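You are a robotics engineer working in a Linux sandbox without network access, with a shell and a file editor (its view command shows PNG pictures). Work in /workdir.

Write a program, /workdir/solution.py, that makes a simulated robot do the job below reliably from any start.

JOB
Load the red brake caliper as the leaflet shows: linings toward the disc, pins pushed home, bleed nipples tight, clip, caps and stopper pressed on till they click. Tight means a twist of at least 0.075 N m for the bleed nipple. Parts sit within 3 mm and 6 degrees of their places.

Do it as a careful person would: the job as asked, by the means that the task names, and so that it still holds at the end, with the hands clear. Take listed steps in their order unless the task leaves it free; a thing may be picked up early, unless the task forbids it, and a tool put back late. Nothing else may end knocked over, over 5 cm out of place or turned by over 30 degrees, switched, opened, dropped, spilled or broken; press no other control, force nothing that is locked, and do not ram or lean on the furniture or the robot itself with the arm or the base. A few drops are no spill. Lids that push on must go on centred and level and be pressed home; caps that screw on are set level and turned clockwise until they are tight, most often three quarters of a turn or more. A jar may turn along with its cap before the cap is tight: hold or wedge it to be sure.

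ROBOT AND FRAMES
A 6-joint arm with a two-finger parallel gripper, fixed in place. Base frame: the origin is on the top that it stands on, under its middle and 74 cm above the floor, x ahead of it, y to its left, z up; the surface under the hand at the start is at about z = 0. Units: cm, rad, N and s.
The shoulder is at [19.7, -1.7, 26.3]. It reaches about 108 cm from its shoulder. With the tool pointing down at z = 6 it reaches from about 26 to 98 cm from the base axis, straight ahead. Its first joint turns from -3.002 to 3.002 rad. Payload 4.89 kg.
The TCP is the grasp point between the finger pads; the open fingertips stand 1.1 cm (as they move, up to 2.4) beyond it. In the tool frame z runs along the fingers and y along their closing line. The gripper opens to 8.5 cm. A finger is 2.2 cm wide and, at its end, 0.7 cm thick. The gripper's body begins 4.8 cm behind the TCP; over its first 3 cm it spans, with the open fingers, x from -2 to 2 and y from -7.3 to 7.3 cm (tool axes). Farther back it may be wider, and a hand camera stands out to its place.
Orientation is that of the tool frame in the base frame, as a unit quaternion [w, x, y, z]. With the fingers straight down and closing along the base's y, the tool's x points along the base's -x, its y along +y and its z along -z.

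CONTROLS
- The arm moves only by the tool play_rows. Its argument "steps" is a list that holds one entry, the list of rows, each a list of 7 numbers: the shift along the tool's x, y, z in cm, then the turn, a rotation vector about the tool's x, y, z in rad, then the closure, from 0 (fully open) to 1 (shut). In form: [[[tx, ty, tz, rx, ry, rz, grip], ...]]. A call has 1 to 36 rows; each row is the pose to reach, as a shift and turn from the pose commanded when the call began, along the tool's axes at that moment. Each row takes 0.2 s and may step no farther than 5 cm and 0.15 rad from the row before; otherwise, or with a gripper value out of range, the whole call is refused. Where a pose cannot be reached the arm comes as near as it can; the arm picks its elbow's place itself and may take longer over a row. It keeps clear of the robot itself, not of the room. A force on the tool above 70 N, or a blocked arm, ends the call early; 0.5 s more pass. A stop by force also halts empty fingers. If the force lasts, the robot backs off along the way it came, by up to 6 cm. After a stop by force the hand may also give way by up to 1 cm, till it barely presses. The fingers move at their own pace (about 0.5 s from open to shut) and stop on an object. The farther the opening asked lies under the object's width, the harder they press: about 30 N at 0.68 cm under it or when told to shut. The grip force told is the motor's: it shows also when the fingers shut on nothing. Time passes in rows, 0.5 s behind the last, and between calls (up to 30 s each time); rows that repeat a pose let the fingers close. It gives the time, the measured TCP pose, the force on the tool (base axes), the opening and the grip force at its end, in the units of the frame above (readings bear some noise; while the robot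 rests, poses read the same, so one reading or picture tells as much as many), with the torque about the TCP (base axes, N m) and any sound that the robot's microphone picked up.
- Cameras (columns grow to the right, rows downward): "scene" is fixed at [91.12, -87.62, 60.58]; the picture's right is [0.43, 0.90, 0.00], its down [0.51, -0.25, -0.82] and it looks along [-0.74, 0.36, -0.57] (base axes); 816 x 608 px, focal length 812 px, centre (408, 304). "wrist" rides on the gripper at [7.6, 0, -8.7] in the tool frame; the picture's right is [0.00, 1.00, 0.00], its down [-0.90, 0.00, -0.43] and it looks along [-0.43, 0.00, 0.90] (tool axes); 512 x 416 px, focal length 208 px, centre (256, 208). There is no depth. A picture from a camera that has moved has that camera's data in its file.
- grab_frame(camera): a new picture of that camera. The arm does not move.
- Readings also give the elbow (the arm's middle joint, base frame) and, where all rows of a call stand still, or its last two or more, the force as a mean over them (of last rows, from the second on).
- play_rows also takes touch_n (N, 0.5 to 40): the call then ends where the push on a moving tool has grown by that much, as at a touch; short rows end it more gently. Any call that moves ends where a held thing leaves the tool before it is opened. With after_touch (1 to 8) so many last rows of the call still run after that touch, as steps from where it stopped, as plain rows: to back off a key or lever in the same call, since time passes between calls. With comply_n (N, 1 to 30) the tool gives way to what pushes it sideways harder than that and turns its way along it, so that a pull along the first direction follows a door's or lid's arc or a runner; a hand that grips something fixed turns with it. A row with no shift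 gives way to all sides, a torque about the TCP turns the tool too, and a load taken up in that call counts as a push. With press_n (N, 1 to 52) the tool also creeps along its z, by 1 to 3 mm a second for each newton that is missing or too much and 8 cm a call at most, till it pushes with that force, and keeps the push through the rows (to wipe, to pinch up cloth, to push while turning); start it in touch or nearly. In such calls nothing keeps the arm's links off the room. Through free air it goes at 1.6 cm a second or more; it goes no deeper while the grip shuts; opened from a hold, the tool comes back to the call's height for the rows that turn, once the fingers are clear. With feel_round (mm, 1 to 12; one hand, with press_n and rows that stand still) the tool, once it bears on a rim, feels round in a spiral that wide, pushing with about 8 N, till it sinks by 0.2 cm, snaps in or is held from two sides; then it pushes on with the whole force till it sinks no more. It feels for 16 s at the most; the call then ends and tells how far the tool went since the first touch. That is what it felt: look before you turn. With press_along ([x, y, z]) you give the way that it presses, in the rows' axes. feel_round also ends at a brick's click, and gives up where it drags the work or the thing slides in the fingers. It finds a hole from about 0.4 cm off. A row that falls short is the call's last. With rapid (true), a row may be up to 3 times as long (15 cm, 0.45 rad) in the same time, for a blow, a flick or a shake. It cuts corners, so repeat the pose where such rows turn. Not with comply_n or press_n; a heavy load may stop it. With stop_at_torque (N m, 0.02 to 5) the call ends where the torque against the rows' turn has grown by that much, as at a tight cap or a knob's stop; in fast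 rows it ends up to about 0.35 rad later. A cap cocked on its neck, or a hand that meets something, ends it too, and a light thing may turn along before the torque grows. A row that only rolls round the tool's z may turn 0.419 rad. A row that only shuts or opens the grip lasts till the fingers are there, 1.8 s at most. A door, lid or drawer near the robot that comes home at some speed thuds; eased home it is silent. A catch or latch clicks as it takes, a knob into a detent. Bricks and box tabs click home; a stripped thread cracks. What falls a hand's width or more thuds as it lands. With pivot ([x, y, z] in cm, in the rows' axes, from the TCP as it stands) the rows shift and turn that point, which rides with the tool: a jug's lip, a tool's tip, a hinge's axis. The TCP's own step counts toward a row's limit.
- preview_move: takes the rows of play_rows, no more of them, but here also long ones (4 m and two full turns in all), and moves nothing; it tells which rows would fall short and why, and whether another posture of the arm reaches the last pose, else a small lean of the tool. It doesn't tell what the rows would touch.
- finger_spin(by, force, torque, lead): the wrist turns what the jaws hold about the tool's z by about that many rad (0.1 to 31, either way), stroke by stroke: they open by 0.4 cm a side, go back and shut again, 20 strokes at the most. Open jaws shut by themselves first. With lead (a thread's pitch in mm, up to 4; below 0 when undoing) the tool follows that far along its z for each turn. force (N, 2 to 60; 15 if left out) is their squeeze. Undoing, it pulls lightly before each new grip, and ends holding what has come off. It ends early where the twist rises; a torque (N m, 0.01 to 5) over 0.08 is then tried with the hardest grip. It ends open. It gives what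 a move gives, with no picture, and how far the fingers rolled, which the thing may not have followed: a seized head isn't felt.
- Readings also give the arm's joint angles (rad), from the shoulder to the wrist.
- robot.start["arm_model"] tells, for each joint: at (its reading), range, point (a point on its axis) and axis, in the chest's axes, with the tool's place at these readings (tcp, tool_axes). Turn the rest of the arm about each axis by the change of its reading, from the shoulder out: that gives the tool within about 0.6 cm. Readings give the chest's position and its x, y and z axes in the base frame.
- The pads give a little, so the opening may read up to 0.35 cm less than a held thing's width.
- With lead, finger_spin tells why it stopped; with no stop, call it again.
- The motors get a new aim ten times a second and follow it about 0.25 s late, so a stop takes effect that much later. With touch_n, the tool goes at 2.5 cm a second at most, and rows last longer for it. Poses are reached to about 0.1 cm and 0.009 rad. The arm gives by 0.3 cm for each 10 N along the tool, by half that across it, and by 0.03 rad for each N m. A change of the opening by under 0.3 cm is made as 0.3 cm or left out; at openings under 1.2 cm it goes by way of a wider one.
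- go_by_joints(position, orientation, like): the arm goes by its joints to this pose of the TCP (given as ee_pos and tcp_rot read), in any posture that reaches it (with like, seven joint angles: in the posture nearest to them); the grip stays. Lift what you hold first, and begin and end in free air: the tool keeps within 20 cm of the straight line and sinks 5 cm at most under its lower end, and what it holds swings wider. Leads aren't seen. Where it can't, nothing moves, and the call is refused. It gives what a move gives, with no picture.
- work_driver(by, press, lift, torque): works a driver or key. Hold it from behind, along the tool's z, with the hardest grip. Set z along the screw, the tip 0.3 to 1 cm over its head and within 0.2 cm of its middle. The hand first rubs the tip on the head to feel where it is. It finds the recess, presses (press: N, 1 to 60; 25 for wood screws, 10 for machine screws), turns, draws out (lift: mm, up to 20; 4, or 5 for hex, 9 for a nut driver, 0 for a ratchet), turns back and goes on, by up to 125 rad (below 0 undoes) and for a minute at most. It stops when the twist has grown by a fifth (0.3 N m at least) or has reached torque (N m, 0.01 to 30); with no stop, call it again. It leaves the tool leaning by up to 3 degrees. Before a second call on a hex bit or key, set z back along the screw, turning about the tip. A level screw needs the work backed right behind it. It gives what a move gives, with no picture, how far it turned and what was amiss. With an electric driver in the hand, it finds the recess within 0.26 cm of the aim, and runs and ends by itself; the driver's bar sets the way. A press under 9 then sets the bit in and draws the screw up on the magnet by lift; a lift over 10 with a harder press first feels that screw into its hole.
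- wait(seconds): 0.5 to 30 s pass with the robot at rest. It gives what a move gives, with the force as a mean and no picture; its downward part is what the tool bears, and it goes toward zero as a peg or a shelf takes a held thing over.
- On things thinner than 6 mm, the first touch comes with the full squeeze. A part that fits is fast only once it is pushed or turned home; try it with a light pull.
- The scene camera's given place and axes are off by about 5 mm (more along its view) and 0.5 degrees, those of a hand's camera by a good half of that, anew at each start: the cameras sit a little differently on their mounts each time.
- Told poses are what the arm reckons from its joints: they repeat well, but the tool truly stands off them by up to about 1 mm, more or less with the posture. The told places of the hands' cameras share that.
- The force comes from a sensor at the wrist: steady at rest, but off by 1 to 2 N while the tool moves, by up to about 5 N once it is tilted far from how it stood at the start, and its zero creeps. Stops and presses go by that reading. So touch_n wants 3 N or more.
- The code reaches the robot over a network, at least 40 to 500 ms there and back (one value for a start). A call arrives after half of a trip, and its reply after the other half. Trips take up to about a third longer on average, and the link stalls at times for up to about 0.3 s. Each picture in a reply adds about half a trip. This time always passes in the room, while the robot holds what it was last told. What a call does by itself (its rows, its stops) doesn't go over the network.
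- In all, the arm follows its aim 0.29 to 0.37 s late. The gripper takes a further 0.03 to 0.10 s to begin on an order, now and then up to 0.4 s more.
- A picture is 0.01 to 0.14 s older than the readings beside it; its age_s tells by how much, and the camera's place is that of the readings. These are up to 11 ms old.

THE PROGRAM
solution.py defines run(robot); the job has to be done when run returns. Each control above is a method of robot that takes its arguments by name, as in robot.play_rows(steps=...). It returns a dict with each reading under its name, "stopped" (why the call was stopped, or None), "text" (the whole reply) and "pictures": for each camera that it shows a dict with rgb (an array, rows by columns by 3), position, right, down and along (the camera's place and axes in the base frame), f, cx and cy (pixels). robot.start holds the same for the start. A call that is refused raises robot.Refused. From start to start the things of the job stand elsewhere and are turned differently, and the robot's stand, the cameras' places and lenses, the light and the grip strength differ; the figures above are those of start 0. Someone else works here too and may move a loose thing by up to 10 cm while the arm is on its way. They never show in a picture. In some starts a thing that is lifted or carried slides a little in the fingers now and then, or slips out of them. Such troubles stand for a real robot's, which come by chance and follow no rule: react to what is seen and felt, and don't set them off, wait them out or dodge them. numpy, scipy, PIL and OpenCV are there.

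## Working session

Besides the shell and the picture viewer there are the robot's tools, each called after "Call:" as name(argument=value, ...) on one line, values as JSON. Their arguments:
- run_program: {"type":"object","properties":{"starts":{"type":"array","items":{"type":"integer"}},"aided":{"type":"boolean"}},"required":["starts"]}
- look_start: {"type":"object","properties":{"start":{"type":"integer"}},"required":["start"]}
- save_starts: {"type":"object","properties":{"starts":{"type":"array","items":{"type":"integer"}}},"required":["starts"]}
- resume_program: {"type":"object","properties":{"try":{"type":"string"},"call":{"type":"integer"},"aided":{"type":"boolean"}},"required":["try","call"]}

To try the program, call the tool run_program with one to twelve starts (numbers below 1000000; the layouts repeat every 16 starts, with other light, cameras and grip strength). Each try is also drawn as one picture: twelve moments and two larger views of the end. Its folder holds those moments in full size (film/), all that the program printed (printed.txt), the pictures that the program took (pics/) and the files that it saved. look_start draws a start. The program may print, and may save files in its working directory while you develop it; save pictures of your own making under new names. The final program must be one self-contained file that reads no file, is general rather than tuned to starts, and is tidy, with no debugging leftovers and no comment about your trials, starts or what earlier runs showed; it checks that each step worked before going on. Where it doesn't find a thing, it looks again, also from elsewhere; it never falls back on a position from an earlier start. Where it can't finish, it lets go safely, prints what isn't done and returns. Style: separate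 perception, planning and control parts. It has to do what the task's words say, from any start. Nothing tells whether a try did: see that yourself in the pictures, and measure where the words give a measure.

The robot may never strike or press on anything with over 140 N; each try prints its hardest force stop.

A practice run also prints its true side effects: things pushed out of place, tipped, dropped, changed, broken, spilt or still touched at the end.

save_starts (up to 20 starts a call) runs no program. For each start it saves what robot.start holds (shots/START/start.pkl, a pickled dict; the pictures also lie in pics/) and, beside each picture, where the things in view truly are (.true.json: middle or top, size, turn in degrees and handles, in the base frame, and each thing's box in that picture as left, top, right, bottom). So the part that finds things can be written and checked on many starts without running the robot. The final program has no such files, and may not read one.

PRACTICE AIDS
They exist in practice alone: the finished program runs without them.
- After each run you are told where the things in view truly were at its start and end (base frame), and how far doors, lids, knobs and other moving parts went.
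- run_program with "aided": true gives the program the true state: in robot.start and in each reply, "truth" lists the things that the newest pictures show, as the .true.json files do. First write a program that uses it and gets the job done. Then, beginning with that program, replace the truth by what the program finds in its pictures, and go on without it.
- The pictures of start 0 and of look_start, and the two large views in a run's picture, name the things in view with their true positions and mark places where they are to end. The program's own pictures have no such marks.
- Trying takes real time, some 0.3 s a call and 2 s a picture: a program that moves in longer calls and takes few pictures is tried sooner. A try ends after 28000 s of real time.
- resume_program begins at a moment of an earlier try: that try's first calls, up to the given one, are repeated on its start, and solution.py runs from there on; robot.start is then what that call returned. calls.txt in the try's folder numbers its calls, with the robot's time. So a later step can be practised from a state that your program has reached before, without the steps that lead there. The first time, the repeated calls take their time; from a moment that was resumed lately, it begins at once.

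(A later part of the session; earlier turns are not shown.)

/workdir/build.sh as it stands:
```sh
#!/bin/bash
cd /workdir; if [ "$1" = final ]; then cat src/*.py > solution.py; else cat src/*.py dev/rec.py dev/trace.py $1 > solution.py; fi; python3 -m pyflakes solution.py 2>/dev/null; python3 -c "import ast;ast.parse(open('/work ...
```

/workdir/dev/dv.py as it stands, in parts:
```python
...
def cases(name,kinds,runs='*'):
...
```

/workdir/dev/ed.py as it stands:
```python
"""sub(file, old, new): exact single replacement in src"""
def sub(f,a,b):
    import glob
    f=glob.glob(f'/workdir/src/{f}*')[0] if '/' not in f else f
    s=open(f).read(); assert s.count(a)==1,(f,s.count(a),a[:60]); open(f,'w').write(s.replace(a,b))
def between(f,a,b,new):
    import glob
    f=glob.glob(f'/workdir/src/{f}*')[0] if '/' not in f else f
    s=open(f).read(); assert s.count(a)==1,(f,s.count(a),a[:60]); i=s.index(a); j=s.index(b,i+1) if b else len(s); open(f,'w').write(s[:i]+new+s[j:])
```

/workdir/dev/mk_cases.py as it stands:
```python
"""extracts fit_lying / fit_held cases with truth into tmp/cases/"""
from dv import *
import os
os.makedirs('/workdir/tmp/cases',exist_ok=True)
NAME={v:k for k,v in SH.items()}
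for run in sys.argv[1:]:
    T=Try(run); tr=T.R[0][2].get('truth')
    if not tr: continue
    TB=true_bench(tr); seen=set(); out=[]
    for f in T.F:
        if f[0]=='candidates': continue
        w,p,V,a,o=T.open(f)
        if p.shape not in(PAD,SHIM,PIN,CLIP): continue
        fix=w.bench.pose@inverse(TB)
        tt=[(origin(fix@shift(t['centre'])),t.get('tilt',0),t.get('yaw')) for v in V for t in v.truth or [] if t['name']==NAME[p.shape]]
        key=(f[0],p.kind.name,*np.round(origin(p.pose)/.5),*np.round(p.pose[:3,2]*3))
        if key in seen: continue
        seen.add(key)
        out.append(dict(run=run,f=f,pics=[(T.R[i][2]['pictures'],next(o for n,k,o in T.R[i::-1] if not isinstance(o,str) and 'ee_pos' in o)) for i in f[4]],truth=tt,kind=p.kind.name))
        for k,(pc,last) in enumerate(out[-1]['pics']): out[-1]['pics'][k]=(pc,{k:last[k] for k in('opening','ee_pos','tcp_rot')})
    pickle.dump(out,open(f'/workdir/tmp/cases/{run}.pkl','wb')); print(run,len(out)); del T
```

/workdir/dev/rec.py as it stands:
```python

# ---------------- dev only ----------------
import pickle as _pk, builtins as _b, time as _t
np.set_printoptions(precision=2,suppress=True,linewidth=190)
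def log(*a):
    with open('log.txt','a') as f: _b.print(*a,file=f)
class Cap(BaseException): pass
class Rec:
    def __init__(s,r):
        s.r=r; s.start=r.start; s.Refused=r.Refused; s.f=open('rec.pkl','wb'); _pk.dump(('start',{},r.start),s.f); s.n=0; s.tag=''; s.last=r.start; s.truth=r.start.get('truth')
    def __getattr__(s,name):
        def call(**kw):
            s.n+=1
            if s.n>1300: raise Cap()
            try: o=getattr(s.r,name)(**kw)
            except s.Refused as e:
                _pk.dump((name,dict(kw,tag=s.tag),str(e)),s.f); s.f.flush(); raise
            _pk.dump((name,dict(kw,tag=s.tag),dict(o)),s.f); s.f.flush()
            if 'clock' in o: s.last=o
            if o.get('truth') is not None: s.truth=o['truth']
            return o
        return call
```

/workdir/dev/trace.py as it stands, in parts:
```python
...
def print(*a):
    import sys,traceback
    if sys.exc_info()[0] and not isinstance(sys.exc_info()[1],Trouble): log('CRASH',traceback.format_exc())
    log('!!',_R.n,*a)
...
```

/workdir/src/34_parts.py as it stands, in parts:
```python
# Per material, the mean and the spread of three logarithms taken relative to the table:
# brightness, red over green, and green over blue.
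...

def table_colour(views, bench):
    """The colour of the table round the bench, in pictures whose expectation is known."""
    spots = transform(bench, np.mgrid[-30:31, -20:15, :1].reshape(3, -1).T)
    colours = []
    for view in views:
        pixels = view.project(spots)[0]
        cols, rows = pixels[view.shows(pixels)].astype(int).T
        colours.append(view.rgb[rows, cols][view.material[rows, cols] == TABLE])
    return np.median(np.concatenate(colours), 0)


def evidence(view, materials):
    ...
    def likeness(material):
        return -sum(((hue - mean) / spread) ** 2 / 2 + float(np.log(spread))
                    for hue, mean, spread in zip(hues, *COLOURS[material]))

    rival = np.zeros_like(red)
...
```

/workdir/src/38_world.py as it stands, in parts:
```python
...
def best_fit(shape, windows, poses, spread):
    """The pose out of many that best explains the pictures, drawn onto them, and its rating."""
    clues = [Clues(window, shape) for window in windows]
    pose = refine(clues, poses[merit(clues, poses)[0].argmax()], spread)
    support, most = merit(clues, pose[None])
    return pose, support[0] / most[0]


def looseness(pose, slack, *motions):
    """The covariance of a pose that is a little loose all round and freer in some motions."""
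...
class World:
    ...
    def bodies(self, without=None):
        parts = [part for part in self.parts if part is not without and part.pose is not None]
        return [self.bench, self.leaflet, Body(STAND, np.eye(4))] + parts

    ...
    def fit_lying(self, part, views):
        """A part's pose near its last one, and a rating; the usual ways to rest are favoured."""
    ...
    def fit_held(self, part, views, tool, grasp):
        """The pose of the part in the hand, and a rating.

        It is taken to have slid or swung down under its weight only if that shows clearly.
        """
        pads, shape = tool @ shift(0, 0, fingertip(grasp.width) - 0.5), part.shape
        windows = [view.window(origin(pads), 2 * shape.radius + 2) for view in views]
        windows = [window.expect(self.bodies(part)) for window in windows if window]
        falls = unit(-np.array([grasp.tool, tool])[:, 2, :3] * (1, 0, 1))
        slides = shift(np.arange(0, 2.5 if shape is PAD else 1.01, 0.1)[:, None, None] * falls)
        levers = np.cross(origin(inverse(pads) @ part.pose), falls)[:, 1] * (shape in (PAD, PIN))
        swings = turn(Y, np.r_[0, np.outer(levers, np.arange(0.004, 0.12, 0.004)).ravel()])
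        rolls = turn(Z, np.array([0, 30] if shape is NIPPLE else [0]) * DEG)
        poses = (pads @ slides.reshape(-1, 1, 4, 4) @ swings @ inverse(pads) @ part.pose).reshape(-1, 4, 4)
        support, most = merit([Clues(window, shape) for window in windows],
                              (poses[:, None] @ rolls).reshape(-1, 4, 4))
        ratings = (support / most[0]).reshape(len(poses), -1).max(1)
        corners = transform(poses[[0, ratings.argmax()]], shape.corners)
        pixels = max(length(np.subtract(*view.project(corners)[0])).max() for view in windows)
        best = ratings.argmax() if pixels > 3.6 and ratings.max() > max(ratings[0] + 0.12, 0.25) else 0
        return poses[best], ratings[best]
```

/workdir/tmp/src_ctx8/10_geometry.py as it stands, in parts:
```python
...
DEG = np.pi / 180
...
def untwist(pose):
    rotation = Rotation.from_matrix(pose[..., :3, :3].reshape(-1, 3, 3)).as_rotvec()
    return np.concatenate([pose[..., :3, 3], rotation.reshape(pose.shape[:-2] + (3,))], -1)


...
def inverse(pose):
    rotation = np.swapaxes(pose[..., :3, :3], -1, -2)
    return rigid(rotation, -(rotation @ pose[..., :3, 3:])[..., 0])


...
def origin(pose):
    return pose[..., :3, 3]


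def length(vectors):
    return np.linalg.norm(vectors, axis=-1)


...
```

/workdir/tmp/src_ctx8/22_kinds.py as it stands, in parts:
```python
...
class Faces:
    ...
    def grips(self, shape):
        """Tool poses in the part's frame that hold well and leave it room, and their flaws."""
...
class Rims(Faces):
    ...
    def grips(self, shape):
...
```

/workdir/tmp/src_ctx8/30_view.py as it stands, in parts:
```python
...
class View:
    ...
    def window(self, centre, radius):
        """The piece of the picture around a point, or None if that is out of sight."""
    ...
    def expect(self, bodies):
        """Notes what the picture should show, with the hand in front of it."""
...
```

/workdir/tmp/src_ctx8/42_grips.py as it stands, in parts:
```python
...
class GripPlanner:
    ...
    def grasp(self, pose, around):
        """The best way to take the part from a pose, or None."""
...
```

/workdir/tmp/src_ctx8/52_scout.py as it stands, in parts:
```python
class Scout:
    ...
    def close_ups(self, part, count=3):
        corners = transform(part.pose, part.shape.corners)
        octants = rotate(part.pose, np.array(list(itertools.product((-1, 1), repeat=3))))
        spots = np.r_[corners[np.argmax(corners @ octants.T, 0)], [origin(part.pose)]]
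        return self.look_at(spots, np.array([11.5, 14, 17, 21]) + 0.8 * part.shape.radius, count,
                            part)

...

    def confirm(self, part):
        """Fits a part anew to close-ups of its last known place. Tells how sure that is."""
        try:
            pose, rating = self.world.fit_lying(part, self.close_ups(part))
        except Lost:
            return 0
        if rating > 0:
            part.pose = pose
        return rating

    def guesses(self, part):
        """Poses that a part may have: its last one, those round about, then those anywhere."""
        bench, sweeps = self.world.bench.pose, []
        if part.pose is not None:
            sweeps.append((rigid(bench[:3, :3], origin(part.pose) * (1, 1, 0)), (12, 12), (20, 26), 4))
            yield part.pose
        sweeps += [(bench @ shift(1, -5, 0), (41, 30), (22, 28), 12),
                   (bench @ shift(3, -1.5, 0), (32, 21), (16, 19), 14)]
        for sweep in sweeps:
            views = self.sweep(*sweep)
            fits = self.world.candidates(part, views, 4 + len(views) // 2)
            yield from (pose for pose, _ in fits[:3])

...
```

```bash
cd /workdir/dev; cat > _e.py <<'E'
from ed import *
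between('34','# Per material, the mean','def table_colour','''# Materials with the mean and the spread of three logarithms taken relative to the table:
# brightness, red over green, and green over blue. A mirror shows the bench or the lights.
COLOURS = [(TABLE, (0, 0, 0), (0.25, 0.025, 0.022)),
           (RED, (-0.75, 0.8, 0), (0.5, 0.28, 0.07)),
           (PLATE, (-0.8, 0.08, -0.09), (0.38, 0.05, 0.035)),
           (WOOD, (-0.3, 0.19, 0.12), (0.42, 0.03, 0.035)),
           (PAPER, (0.3, 0.07, -0.09), (0.25, 0.025, 0.04)),
           (BLUE, (-0.8, -0.22, -0.38), (0.4, 0.11, 0.1)),
           (LINING, (-0.4, 0.1, -0.05), (0.33, 0.025, 0.025)),
           (STEEL, (-0.1, 0.07, -0.08), (0.5, 0.04, 0.06)),
           (MIRROR, (-0.4, 0.11, 0), (0.4, 0.05, 0.06)),
           (MIRROR, (0.17, 0.06, -0.105), (0.26, 0.03, 0.03)),
           (SPRING, (-0.65, 0.06, -0.1), (0.28, 0.025, 0.03)),
           (BRASS, (-0.35, 0.3, 0.68), (0.38, 0.06, 0.14)),
           (RUBBER, (-1.05, 0.06, -0.1), (0.27, 0.03, 0.03)),
           (YELLOW, (-0.1, 0.245, 1.0), (0.33, 0.035, 0.2)),
           (HAND, (-1.0, 0.06, -0.04), (0.55, 0.05, 0.06))]


''')
sub('34','''        return -sum(((hue - mean) / spread) ** 2 / 2 + float(np.log(spread))
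                    for hue, mean, spread in zip(hues, *COLOURS[material]))
''','''        return np.max([-sum(((hue - mean) / spread) ** 2 / 2 + float(np.log(spread))
                            for hue, mean, spread in zip(hues, *colour))
                       for name, *colour in COLOURS if name == material], 0)
''')
between('52','    def confirm(self, part):','    def guesses(','''    def confirm(self, part):
        """Fits a part anew to close-ups of where it is thought to be. Tells how sure that is."""
        for _ in range(3):
            try:
                pose, rating = self.world.fit_lying(part, self.close_ups(part))
            except Lost:
                return 0
            if rating <= 0:
                break
            moved, part.pose = length(origin(pose - part.pose)), pose
            if moved < 3 or rating < 0.1:
                break
        return rating

''')
E
python3 _e.py; export OMP_NUM_THREADS=1 OPENBLAS_NUM_THREADS=1; time python3 t_lying.py shim s2 s0| sed 's/array//g' | grep -v "^030:8:[5-7]"
```

```text
shim 199 near<5: 124 good 114 good&sure 113 good&<likely 0 bad&sure 12 bad&likely 18 median err 0.094
028:5:369 shim near 7.9 err 0.86 r 0.21 (([-12.6,   6.2,   2.4]), ([0.21, 0.08, 0.97])) | was 0.05 0.72
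028:5:686 shim near 8.5 err 9.94 r 0.36 (([-17.9,  10. ,   4.8]), ([ 0.  ,  1.  , -0.03])) | was 0.68 0.41
030:0:441 shim near 3.9 err 0.04 r 0.21 (([-18.5,   5.5,   4.6]), ([0.  , 1.  , 0.07])) | was 1.78 0.00
030:0:727 shim near 8.7 err 16.85 r 0.21 (([-0. ,  2.2,  5.8]), ([-0.  ,  1.  ,  0.03])) | was 0.12 1.08
030:10:210 shim near 8.1 err 0.52 r 0.25 (([-24.7,   7. ,   1.5]), ([ 0.36, -0.07, -0.93])) | was 0.35 0.42
030:5:234 shim near 1.7 err 0.50 r 0.41 (([-19.7,   5.5,   4.6]), ([0.  , 1.  , 0.07])) | was 0.16 0.33
030:6:551 shim near 11.8 err 3.61 r 0.19 (([-9.4,  2.4,  4.6]), ([ 0.58,  0.16, -0.8 ])) | was 6.37 0.04
030:8:273 shim near 25.8 err 24.11 r 0.18 (([-17.1,   5.5,   4.5]), ([-0.06, -1.  , -0.06])) | was 24.17 0.10
030:8:397 shim near 5.8 err 0.90 r 0.26 (([-9.6,  6.7,  1.2]), ([ 0.15,  0.02, -0.99])) | was 0.05 0.52
real	1m31.810s
user	2m47.751s
sys	0m3.449s
```

```bash
cd /workdir/dev; cat > t_held.py <<'E'
from dv import *
from types import SimpleNamespace
for key,w,p,V,a,o,tr in cases('fit_held',sys.argv[1].split(',')):
    tool,g=a[0],SimpleNamespace(**a[1])
    if g.width<float(sys.argv[2]) or not tr: continue
    t=min(tr,key=lambda t:length(t[0]-origin(p.pose)))[0]
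    if length(t-origin(p.pose))>3: continue
    pose,r=w.fit_held(p,V,tool,g)
    win=[v.window(origin(pose),p.shape.radius+1.5) for v in V]; win=[x.expect(w.bodies(p)) for x in win if x]
    q,r2=best_fit(p.shape,win,pose[None],looseness(pose,.2))
    e=lambda P:(t-origin(P))@tool[:3,:3]
    print(key,'w%.1f'%g.width,'prior',e(p.pose).round(2),'held',e(pose).round(2),'%.2f'%r,'refined',e(q).round(2),'%.2f'%r2,(untwist(inverse(pose)@q)[3:]/DEG).round())
E
python3 t_held.py shim,pad 3 | cut -c1-170
```

```text
027:5:17 w7.8 prior [0.11 0.04 0.05] held [0.11 0.04 0.05] 0.65 refined [ 0.05 -0.02  0.01] 0.69 [0. 0. 0.]
027:5:21 w7.8 prior [0.11 0.01 0.08] held [0.11 0.01 0.08] 0.64 refined [ 0.02 -0.01  0.02] 0.69 [ 0. -0.  1.]
027:5:48 w7.8 prior [ 0.11 -0.04  0.11] held [-0.03 -0.04 -0.03] 0.32 refined [-0.02 -0.01 -0.03] 0.28 [ 1. -1.  0.]
028:0:405 w7.8 prior [-0.15 -0.04  0.1 ] held [-0.15 -0.04  0.1 ] 0.42 refined [-0.07 -0.01  0.12] 0.49 [-0. -0.  0.]
028:0:409 w7.8 prior [-0.03  0.08  0.16] held [-0.03  0.08  0.16] 0.48 refined [0.02 0.09 0.14] 0.47 [-0. -0.  0.]
028:0:485 w7.8 prior [-0.11  0.    0.15] held [-0.11  0.    0.15] 0.35 refined [-0.05 -0.04  0.02] 0.38 [-1. -2. -0.]
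028:0:489 w7.8 prior [-0.08  0.05  0.08] held [-0.08  0.05  0.08] 0.29 refined [ 0.1  -0.01 -0.09] 0.34 [-0. -0. -3.]
028:0:513 w7.8 prior [ 0.1   0.01 -0.16] held [ 0.1   0.01 -0.16] 0.57 refined [ 0.1  -0.02  0.04] 0.66 [-0.  1.  0.]
028:0:516 w7.8 prior [-0.   -0.02 -0.18] held [-0.   -0.02 -0.18] 0.57 refined [-0.    0.01  0.06] 0.66 [0. 1. 0.]
028:0:545 w7.8 prior [-0.06 -0.   -0.05] held [-0.06 -0.   -0.05] 0.17 refined [-0.04  0.01  0.09] 0.21 [ 1.  0. -0.]
028:0:636 w7.8 prior [0.03 0.07 0.1 ] held [0.03 0.07 0.1 ] 0.71 refined [0.02 0.1  0.1 ] 0.71 [-0.  0. -0.]
028:1:78 w7.8 prior [-0.02  0.07  0.05] held [-0.02  0.07  0.05] 0.66 refined [0.02 0.04 0.06] 0.67 [ 0. -0.  0.]
028:1:81 w7.8 prior [ 0.06 -0.04  0.05] held [ 0.06 -0.04  0.05] 0.67 refined [ 0.04 -0.05  0.02] 0.69 [ 0. -0. -0.]
028:1:107 w7.8 prior [ 0.05 -0.14  0.13] held [ 0.05 -0.14  0.13] 0.58 refined [ 0.06 -0.05  0.06] 0.63 [ 0.  0. -0.]
028:1:172 w7.8 prior [ 0.04 -0.03  0.1 ] held [ 0.04 -0.03  0.1 ] 0.57 refined [ 0.04 -0.    0.05] 0.60 [-1. -0. -1.]
028:1:175 w7.8 prior [ 0.03 -0.14  0.13] held [ 0.03 -0.14  0.13] 0.38 refined [ 0.08 -0.07  0.09] 0.39 [-2. -0. -0.]
028:1:485 w7.6 prior [-0.04 -0.06  0.16] held [-0.04 -0.06  0.16] 0.49 refined [ 0.07 -0.03  0.01] 0.54 [-1.  0.  0.]
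028:1:488 w7.6 prior [-0.08  0.04  0.15] held [-0.08  0.04  0.15] 0.45 refined [ 0.06 -0.01  0.08] 0.53 [-1.  0.  0.]
028:1:513 w7.8 prior [ 0.02  0.   -0.15] held [ 0.02  0.   -0.15] 0.60 refined [ 0.02  0.08 -0.01] 0.66 [1. 0. 1.]
028:1:517 w7.8 prior [ 0.12  0.03 -0.13] held [ 0.12  0.03 -0.13] 0.51 refined [-0.01  0.04  0.06] 0.59 [0. 0. 0.]
028:1:538 w7.8 prior [ 0.1  -0.05  0.11] held [ 0.1  -0.05  0.11] 0.50 refined [ 0.1  -0.01  0.07] 0.51 [ 0. -0.  0.]
028:1:542 w7.8 prior [0.15 0.11 0.12] held [0.15 0.11 0.12] 0.07 refined [0.07 0.07 0.04] 0.13 [ 1.  1. -0.]
028:10:542 w7.8 prior [0.16 0.08 0.08] held [ 0.08  0.08 -0.03] 0.49 refined [ 0.1   0.03 -0.  ] 0.49 [-2. -0. -1.]
028:10:574 w7.8 prior [0.13 0.06 0.16] held [0.06 0.06 0.02] 0.71 refined [0.07 0.01 0.04] 0.66 [ 1.  0. -0.]
028:10:577 w7.8 prior [-0.1   0.05  0.28] held [-0.04  0.05  0.15] 0.52 refined [-0.01  0.06  0.09] 0.50 [-1.  0. -0.]
028:10:580 w7.8 prior [-0.06  0.08  0.1 ] held [-0.06  0.08  0.1 ] 0.50 refined [0.11 0.08 0.02] 0.64 [-1.  0. -0.]
028:10:601 w7.8 prior [-0.11 -0.07 -0.05] held [-0.11 -0.07 -0.05] 0.77 refined [-0.11 -0.04  0.  ] 0.79 [ 0. -0.  0.]
028:10:604 w7.8 prior [-0.14 -0.09 -0.03] held [-0.14 -0.09 -0.03] 0.49 refined [ 0.01 -0.08  0.09] 0.63 [ 0. -0. -0.]
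028:10:697 w7.6 prior [0.1  0.03 0.14] held [0.1  0.03 0.14] 0.51 refined [0.11 0.01 0.07] 0.55 [ 1.  0. -1.]
028:10:700 w7.6 prior [-0.04  0.07  0.19] held [-0.04  0.07  0.19] 0.40 refined [0.07 0.03 0.03] 0.63 [1. 1. 4.]
028:10:725 w7.8 prior [ 0.04 -0.   -0.1 ] held [ 0.04 -0.   -0.1 ] 0.48 refined [ 0.05 -0.03 -0.05] 0.52 [2. 0. 1.]
028:10:729 w7.8 prior [-0.1  -0.01 -0.15] held [-0.1  -0.01 -0.15] 0.28 refined [-0.    0.   -0.11] 0.29 [0. 1. 0.]
028:10:828 w7.6 prior [-0.06  0.01  0.15] held [-0.06  0.01  0.15] 0.32 refined [-0.1   0.01  0.21] 0.34 [1. 3. 0.]
028:10:865 w7.8 prior [-0.12 -0.11 -0.18] held [-0.12 -0.11 -0.18] -0.24 refined [ 0.01 -0.16 -0.12] -0.20 [ 2.  1. -1.]
028:10:868 w7.8 prior [ 0.06  0.   -0.25] held [ 0.06  0.   -0.25] -0.30 refined [-0.05 -0.   -0.2 ] -0.29 [-0.  1. -0.]
028:10:894 w7.8 prior [-0.02 -0.05 -0.13] held [-0.02 -0.05 -0.13] 0.51 refined [ 0.01 -0.04 -0.13] 0.53 [2. 0. 0.]
028:2:78 w7.8 prior [-0.07 -0.01 -0.01] held [-0.07 -0.01 -0.01] 0.85 refined [-0.07  0.05  0.04] 0.86 [-0.  0.  0.]
028:2:82 w7.8 prior [-0.05 -0.02 -0.01] held [-0.05 -0.02 -0.01] 0.60 refined [ 0.09 -0.06  0.02] 0.69 [0. 0. 1.]
028:2:172 w7.8 prior [0.   0.03 0.06] held [0.   0.03 0.06] 0.66 refined [ 0.02  0.05 -0.01] 0.68 [1. 0. 1.]
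028:2:189 w7.8 prior [ 0.03 -0.01  0.  ] held [ 0.03 -0.01  0.  ] 0.70 refined [ 0.03  0.03 -0.02] 0.71 [0. 0. 1.]
028:2:192 w7.8 prior [ 0.03 -0.02  0.05] held [ 0.03 -0.02  0.05] 0.71 refined [-0.    0.02  0.03] 0.73 [-0.  0.  0.]
028:2:230 w7.8 prior [ 0.04  0.02 -0.03] held [ 0.04  0.02 -0.03] 0.65 refined [0.01 0.06 0.04] 0.64 [-0.  0.  0.]
028:2:769 w7.8 prior [-0.08 -0.02  0.06] held [-0.08 -0.02  0.06] 0.63 refined [-0.01  0.04  0.11] 0.70 [ 0. -0.  0.]
028:2:772 w7.8 prior [-0.07 -0.01  0.05] held [-0.07 -0.01  0.05] 0.71 refined [-0.02  0.07  0.06] 0.78 [-0. -0.  1.]
028:3:80 w7.8 prior [-0.05  0.06  0.05] held [-0.05  0.06  0.05] 0.62 refined [0.02 0.04 0.05] 0.65 [ 0.  0. -0.]
028:3:84 w7.8 prior [-0.05 -0.08  0.02] held [-0.05 -0.08  0.02] 0.65 refined [-0.03 -0.03  0.05] 0.67 [ 0.  0. -0.]
028:3:110 w7.8 prior [-0.11 -0.14 -0.07] held [-0.11 -0.14 -0.07] 0.58 refined [ 0.02 -0.06 -0.03] 0.69 [-1. -0.  0.]
028:3:232 w7.8 prior [ 0.01 -0.06  0.05] held [ 0.01 -0.06  0.05] 0.74 refined [ 0.01 -0.07  0.06] 0.73 [-0. -0. -1.]
028:3:235 w7.8 prior [-0.02 -0.05  0.05] held [-0.02 -0.05  0.05] 0.71 refined [-0.    0.03  0.03] 0.74 [-0. -0. -0.]
028:3:261 w7.8 prior [-0.08  0.06  0.01] held [-0.08  0.06  0.01] 0.46 refined [ 0.03  0.01 -0.05] 0.55 [-0.  0.  0.]
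028:3:403 w7.6 prior [-0.1   0.05  0.1 ] held [-0.1   0.05  0.1 ] 0.76 refined [-0.09  0.03  0.11] 0.76 [0. 0. 0.]
028:3:407 w7.6 prior [ 0.12 -0.02  0.05] held [ 0.12 -0.02  0.05] 0.72 refined [ 0.05 -0.    0.03] 0.76 [1. 1. 1.]
028:3:431 w7.8 prior [-0.03 -0.04 -0.12] held [-0.03 -0.04 -0.12] 0.58 refined [ 0.01  0.03 -0.01] 0.66 [ 1.  0. -0.]
028:3:434 w7.8 prior [ 0.02 -0.01 -0.12] held [ 0.02 -0.01 -0.12] 0.59 refined [0.01 0.01 0.03] 0.63 [1. 1. 0.]
028:3:460 w7.8 prior [ 0.   -0.09 -0.14] held [ 0.   -0.09 -0.14] 0.43 refined [ 0.   -0.01 -0.17] 0.47 [0. 0. 0.]
028:3:464 w7.8 prior [-0.04  0.03 -0.11] held [-0.04  0.03 -0.11] 0.29 refined [-0.13  0.05 -0.09] 0.26 [ 0. -0.  0.]
028:5:262 w7.8 prior [-0.02 -0.05  0.04] held [-0.02 -0.05  0.04] 0.67 refined [ 0.01 -0.05  0.07] 0.68 [ 0.  0. -0.]
028:5:265 w7.8 prior [-0.18 -0.    0.41] held [-0.18 -0.    0.41] 0.07 refined [-0.11 -0.    0.13] 0.24 [4. 0. 0.]
028:6:81 w7.8 prior [-0.05 -0.    0.09] held [-0.05 -0.    0.09] 0.42 refined [0.07 0.03 0.03] 0.50 [ 1. -0.  0.]
028:6:85 w7.8 prior [-0.06 -0.04  0.07] held [-0.06 -0.04  0.07] 0.54 refined [ 0.02 -0.02 -0.03] 0.56 [ 1. -0.  0.]
030:0:80 w7.8 prior [-0.09 -0.01  0.16] held [-0.09 -0.01  0.16] 0.67 refined [-0.05  0.01  0.1 ] 0.68 [-0.  0.  0.]
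030:0:83 w7.8 prior [-0.03  0.03  0.12] held [-0.03  0.03  0.12] 0.68 refined [-0.02  0.06  0.07] 0.69 [-0.  0.  0.]
030:0:137 w7.8 prior [ 0.01 -0.02  0.08] held [ 0.01 -0.02  0.08] 0.63 refined [ 0.04 -0.04  0.07] 0.65 [-0. -0. -0.]
030:0:141 w7.8 prior [-0.02 -0.04  0.16] held [-0.02 -0.04  0.16] 0.42 refined [-0.08  0.01  0.11] 0.49 [-1. -0. -0.]
030:0:233 w7.2 prior [-0.03 -0.03  0.11] held [-0.03 -0.03  0.11] 0.56 refined [ 0.04 -0.    0.07] 0.57 [-1.  0. -0.]
030:0:236 w7.2 prior [-0.02 -0.04  0.12] held [-0.02 -0.04  0.12] 0.39 refined [-0.12  0.01  0.14] 0.42 [-6.  0.  0.]
030:0:332 w7.8 prior [-0.06  0.08  0.14] held [-0.06  0.08  0.14] 0.63 refined [-0.04  0.1   0.08] 0.63 [ 1. -0.  1.]
030:0:335 w7.8 prior [-0.04  0.03  0.22] held [-0.04  0.03  0.22] 0.51 refined [-0.02 -0.01  0.11] 0.56 [ 1. -0. -0.]
030:0:362 w7.8 prior [-0.07 -0.01 -0.08] held [-0.07 -0.01 -0.08] 0.40 refined [ 0.03 -0.04 -0.09] 0.45 [ 2.  0. -0.]
030:0:366 w7.8 prior [-0.42 -0.03  0.29] held [-0.42 -0.03  0.29] 0.04 refined [-0.21  0.01  0.25] 0.09 [ 0.  1. -0.]
030:0:568 w7.8 prior [-0.06  0.02  0.07] held [-0.06  0.02  0.07] 0.69 refined [-0.03  0.06  0.11] 0.71 [ 0.  0. -0.]
030:10:134 w7.8 prior [0.04 0.06 0.07] held [0.04 0.06 0.07] 0.68 refined [0.05 0.02 0.02] 0.69 [1. 0. 0.]
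030:10:137 w7.8 prior [0.12 0.08 0.11] held [0.12 0.08 0.11] 0.71 refined [0.07 0.03 0.07] 0.72 [1. 0. 1.]
030:10:162 w7.8 prior [-0.14 -0.03  0.11] held [-0.14 -0.03  0.11] 0.44 refined [-0.    0.02  0.09] 0.52 [-0. -0.  0.]
030:12:81 w7.2 prior [-0.03 -0.    0.18] held [-0.03 -0.    0.18] 0.57 refined [ 0.08 -0.04  0.06] 0.59 [-2. -0.  1.]
030:12:85 w7.2 prior [-0.22  0.01  0.25] held [-0.22  0.01  0.25] 0.53 refined [-0.    0.03  0.11] 0.66 [-2. -0.  0.]
030:12:107 w7.2 prior [ 0.32 -0.01  0.35] held [ 0.32 -0.01  0.35] 0.33 refined [ 0.2 -0.   0.3] 0.41 [-0.  0. -0.]
030:3:82 w7.8 prior [0.05 0.03 0.08] held [0.05 0.03 0.08] 0.61 refined [0.07 0.03 0.05] 0.63 [0. 0. 0.]
030:3:85 w7.8 prior [0.04 0.07 0.01] held [0.04 0.07 0.01] 0.64 refined [ 0.1   0.02 -0.01] 0.66 [1. 0. 0.]
030:3:105 w7.8 prior [0.07 0.08 0.07] held [0.07 0.08 0.07] 0.44 refined [0.03 0.01 0.08] 0.50 [ 0. -0.  0.]
030:3:108 w7.8 prior [0.04 0.02 0.02] held [0.04 0.02 0.02] 0.60 refined [0.06 0.04 0.05] 0.63 [-0. -0. -0.]
030:3:175 w5.2 prior [-0.02 -0.01  0.06] held [-0.02 -0.01  0.06] 0.56 refined [-0.02 -0.01  0.01] 0.57 [-0. -1. -0.]
030:3:199 w7.8 prior [0.1  0.11 0.09] held [0.1  0.11 0.09] 0.42 refined [-0.    0.07  0.03] 0.51 [ 0.  0. -0.]
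030:3:202 w7.8 prior [-0.06  0.07  0.09] held [-0.06  0.07  0.09] 0.45 refined [-0.01  0.03 -0.01] 0.53 [-0.  0.  0.]
030:3:275 w7.8 prior [-0.06  0.07 -0.01] held [-0.06  0.07 -0.01] 0.39 refined [0.04 0.06 0.01] 0.44 [0. 0. 0.]
030:3:278 w7.8 prior [-0.04 -0.03 -0.04] held [-0.04 -0.03 -0.04] 0.61 refined [ 0.08 -0.02  0.01] 0.68 [ 0.  0. -0.]
030:3:300 w7.8 prior [ 0.07 -0.02 -0.04] held [ 0.07 -0.02 -0.04] 0.82 refined [-0.06 -0.    0.04] 0.83 [ 0. -0. -1.]
030:3:304 w7.8 prior [ 0.03  0.05 -0.14] held [ 0.03  0.05 -0.14] 0.77 refined [-0.03  0.04 -0.01] 0.75 [ 0. -0.  0.]
030:3:331 w7.8 prior [-0.04 -0.06 -0.16] held [-0.04 -0.06 -0.16] 0.41 refined [-0.04  0.   -0.2 ] 0.42 [ 1. -0. -0.]
030:3:335 w7.8 prior [-0.08  0.07 -0.06] held [-0.08  0.07 -0.06] 0.32 refined [-0.09  0.09  0.08] 0.36 [-1.  0. -0.]
030:3:429 w7.8 prior [0.05 0.03 0.06] held [0.05 0.03 0.06] 0.63 refined [-0.06  0.01  0.1 ] 0.67 [ 0.  0. -0.]
030:5:81 w7.8 prior [ 0.01 -0.02 -0.03] held [ 0.01 -0.02 -0.03] 0.92 refined [-0.03 -0.02 -0.04] 0.91 [ 0. -0. -0.]
030:5:84 w7.8 prior [ 0.01 -0.01  0.27] held [ 0.12 -0.01  0.09] 0.70 refined [0.1  0.03 0.02] 0.71 [-1.  0. -0.]
030:5:87 w7.8 prior [ 0.09 -0.1   0.12] held [ 0.09 -0.1   0.12] 0.72 refined [-0.04 -0.07  0.08] 0.80 [-1. -0.  0.]
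030:5:110 w7.8 prior [-0.06 -0.    0.12] held [-0.06 -0.    0.12] 0.63 refined [0.03 0.05 0.08] 0.67 [ 0.  0. -0.]
030:5:177 w4.8 prior [-0.01 -0.03  0.06] held [-0.01 -0.03  0.06] 0.54 refined [-0.01 -0.03  0.05] 0.54 [-1.  1. -0.]
030:5:180 w4.8 prior [ 0.04 -0.04  0.07] held [ 0.04 -0.04  0.07] 0.62 refined [ 0.03 -0.    0.06] 0.62 [-1.  1.  0.]
030:5:204 w7.2 prior [0.1  0.09 0.06] held [0.1  0.09 0.06] 0.63 refined [0.01 0.06 0.07] 0.68 [-1.  0.  0.]
030:5:208 w7.2 prior [0.01 0.01 0.08] held [0.01 0.01 0.08] 0.49 refined [0.06 0.03 0.08] 0.50 [-0.  0.  0.]
030:5:294 w7.6 prior [-0.01  0.04 -0.05] held [-0.01  0.04 -0.05] 0.71 refined [-0.02  0.    0.04] 0.72 [ 0. -0.  0.]
030:5:297 w7.6 prior [-0.   -0.02  0.  ] held [-0.   -0.02  0.  ] 0.63 refined [0.05 0.04 0.07] 0.67 [ 0. -0.  0.]
030:5:321 w7.8 prior [0.15 0.03 0.01] held [0.15 0.03 0.01] 0.71 refined [-0.02  0.03  0.11] 0.75 [-1. -1. -0.]
030:5:325 w7.8 prior [0.17 0.01 0.22] held [0.17 0.01 0.22] 0.28 refined [-0.01  0.02  0.07] 0.37 [-0. -0. -0.]
030:5:401 w7.6 prior [-0.05 -0.03  0.2 ] held [-0.05 -0.03  0.2 ] 0.66 refined [-0.07 -0.02  0.12] 0.71 [-1.  0. -0.]
030:5:404 w7.6 prior [-0.07 -0.05  0.16] held [-0.07 -0.05  0.16] 0.72 refined [-0.05 -0.04  0.06] 0.74 [-1.  0. -1.]
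030:5:428 w7.8 prior [ 0.13  0.04 -0.04] held [ 0.13  0.04 -0.04] 0.76 refined [0.01 0.03 0.08] 0.76 [-0.  0. -0.]
030:5:431 w7.8 prior [-0.05 -0.04  0.4 ] held [-0.05 -0.04  0.4 ] 0.50 refined [ 0.02 -0.05  0.08] 0.55 [-1. -0.  0.]
030:6:81 w7.2 prior [-0.07  0.02  0.1 ] held [-0.07  0.02  0.1 ] 0.56 refined [-0.03 -0.02  0.08] 0.58 [0. 0. 0.]
030:6:84 w7.2 prior [-0.04 -0.01  0.13] held [-0.04 -0.01  0.13] 0.62 refined [ 0.04 -0.02  0.13] 0.64 [0. 0. 0.]
030:6:104 w7.2 prior [0.25 0.   0.21] held [0.25 0.   0.21] 0.45 refined [ 0.07 -0.02  0.02] 0.65 [-4.  1. -0.]
030:6:107 w7.2 prior [ 0.16 -0.12  0.17] held [ 0.16 -0.12  0.17] 0.14 refined [ 0.16 -0.04  0.07] 0.20 [ 0.  1. -0.]
030:6:174 w7.8 prior [-0.1  -0.07  0.04] held [-0.1  -0.07  0.04] 0.69 refined [-0.05 -0.03  0.03] 0.71 [ 0.  0. -0.]
030:6:203 w7.8 prior [ 0.05 -0.09  0.04] held [ 0.05 -0.09  0.04] 0.52 refined [ 0.02 -0.05 -0.02] 0.54 [-0. -0. -0.]
030:6:268 w7.6 prior [-0.08  0.05  0.08] held [-0.08  0.05  0.08] 0.54 refined [-0.1   0.02  0.06] 0.54 [0. 0. 0.]
030:6:271 w7.6 prior [-0.1  -0.03  0.11] held [-0.1  -0.03  0.11] 0.62 refined [-0.07 -0.01  0.05] 0.64 [ 0. -0.  0.]
030:6:295 w7.8 prior [-0.11  0.09 -0.04] held [-0.11  0.09 -0.04] 0.33 refined [ 0.    0.13 -0.21] 0.41 [-0.  0. -0.]
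030:6:299 w7.8 prior [-0.13 -0.08 -0.06] held [-0.13 -0.08 -0.06] 0.28 refined [-0.16 -0.08 -0.04] 0.33 [-3.  1. -0.]
030:6:563 w7.8 prior [0.64 0.02 0.3 ] held [0.64 0.02 0.3 ] 0.10 refined [0.62 0.07 0.23] 0.09 [-1. -0. -0.]
030:6:566 w7.8 prior [ 0.76 -0.03  0.32] held [ 0.76 -0.03  0.32] 0.14 refined [0.79 0.02 0.25] 0.15 [ 0.  2. -2.]
030:6:573 w7.8 prior [0.81 0.06 0.33] held [0.81 0.06 0.33] 0.34 refined [ 0.77 -0.04  0.19] 0.40 [ 2.  3. -1.]
030:6:607 w7.8 prior [-0.04  0.06 -0.04] held [-0.04  0.06 -0.04] 0.64 refined [-0.05  0.03  0.04] 0.67 [ 1. -0.  1.]
030:6:639 w7.8 prior [ 0.05  0.06 -0.05] held [ 0.05  0.06 -0.05] 0.67 refined [0.03 0.04 0.07] 0.67 [-0. -0. -0.]
030:8:81 w7.8 prior [ 0.04 -0.06  0.09] held [ 0.04 -0.06  0.09] 0.69 refined [-0.   -0.05  0.1 ] 0.68 [ 0. -0.  0.]
030:8:84 w7.8 prior [ 0.03 -0.05  0.15] held [ 0.03 -0.05  0.15] 0.65 refined [-0.01 -0.02  0.01] 0.71 [ 2. -0.  0.]
030:8:107 w7.8 prior [ 0.03  0.09 -0.05] held [ 0.03  0.09 -0.05] 0.72 refined [-0.03  0.07  0.02] 0.73 [ 0. -0.  0.]
030:8:110 w7.8 prior [-0.06 -0.11 -0.03] held [-0.06 -0.11 -0.03] 0.58 refined [ 0.03 -0.08  0.05] 0.65 [-0.  0. -0.]
030:8:202 w7.2 prior [-0.03 -0.02  0.13] held [-0.03 -0.02  0.13] 0.55 refined [-0.03  0.01  0.11] 0.54 [ 1. -0. -0.]
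030:8:300 w7.8 prior [0.04 0.01 0.01] held [0.04 0.01 0.01] 0.29 refined [0.06 0.02 0.05] 0.30 [ 0. -0. -0.]
030:8:337 w7.6 prior [ 0.03 -0.03  0.08] held [ 0.03 -0.03  0.08] 0.63 refined [-0.02  0.    0.08] 0.64 [-0. -0.  0.]
030:8:340 w7.6 prior [ 0.01 -0.01  0.1 ] held [ 0.01 -0.01  0.1 ] 0.63 refined [-0.02  0.02  0.05] 0.65 [-0. -0.  0.]
030:8:365 w7.8 prior [0.14 0.07 0.02] held [0.14 0.07 0.02] 0.66 refined [-0.02  0.    0.06] 0.72 [-1.  0.  0.]
030:8:369 w7.8 prior [ 0.13 -0.13 -0.02] held [ 0.13 -0.13 -0.02] 0.36 refined [ 0.02 -0.07 -0.01] 0.36 [-0.  0.  0.]
030:8:407 w7.6 prior [-0.02 -0.02  0.07] held [-0.02 -0.02  0.07] 0.60 refined [ 0.03 -0.    0.01] 0.64 [-1.  0.  2.]
```

```bash
cd /workdir/dev; cat > _e.py <<'E'
from ed import *
sub('38','''        return poses[best], ratings[best]
''','''        if grasp.width < 4:
            return poses[best], ratings[best]
        (across, closing, along), still = tool[:3, :3].T, np.zeros(3)
        play = looseness(poses[best], 0.06, (still, 0.2 * across, still), (still, 0.2 * along, still),
                         (origin(pads), still, 0.06 * closing))
        return best_fit(shape, windows, poses[best][None], play)
''')
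E
python3 _e.py; cat > t_held.py <<'E'
from dv import *
from types import SimpleNamespace
E=[]
for key,w,p,V,a,o,tr in cases('fit_held',sys.argv[1].split(',')):
    tool,g=a[0],SimpleNamespace(**a[1])
    if g.width<float(sys.argv[2]) or not tr: continue
    t=min(tr,key=lambda t:length(t[0]-origin(p.pose)))[0]
    if length(t-origin(p.pose))>3: continue
    pose,r=w.fit_held(p,V,tool,g)
    E.append([length(t-origin(q)) for q in(p.pose,o[0],pose)])
    if E[-1][2]>.25: print(key,np.round(E[-1],2),round(r,2))
print(np.percentile(E,[50,75,90,97],axis=0))
E
python3 t_held.py shim,pad 3; cd ..; ./build.sh; cd dev; python3 replay.py 011_start33 x >/dev/null 2>&1; grep -c HOME ../tmp/f/log.txt; grep "CRASH\|END" ../tmp/f/log.txt | cut -c1-200; python3 t_find.py 2>&1 | tail -4
```

```text
028:10:865 [0.24 0.24 0.27] -0.24
028:10:868 [0.25 0.25 0.29] -0.3
030:12:107 [0.47 0.47 0.36] 0.41
030:6:563 [0.71 0.71 0.65] 0.11
030:6:566 [0.82 0.82 0.9 ] 0.13
030:6:573 [0.87 0.87 0.75] 0.35
[[0.135 0.135 0.091]
 [0.179 0.177 0.12 ]
 [0.253 0.24  0.177]
 [0.472 0.472 0.29 ]]
7
END 571 t=815 cpu 70 rss 285
45 clip 0.61* -0.05 -0.08 -0.14 | pper 0.57* 0.19 -0.17 | pple 0.37* 0.30* |  cap 0.49* 0.40* 0.39 0.00 0.00 11.7s
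46 clip 0.57* -0.06 -0.07 -0.08 | pper 0.67* 0.14 -0.10 | pple 0.43* 0.36* |  cap 0.56* 0.48* 0.00 -0.04 -0.08 11.3s
47 clip 0.53* -0.08 -0.21 -0.26 | pper 0.63* 0.11 0.06 | pple 0.44* 0.43* |  cap 0.59* 0.52* 0.00 0.00 -0.15 12.1s
48 clip 0.57* -0.08 -0.10 -0.12 | pper 0.57* 0.11 0.08 | pple 0.41* 0.35* |  cap 0.49* 0.48* 0.00 -0.05 -0.33 11.3s
```

```bash
cd /workdir; ./build.sh
```

```text
(no output)
```

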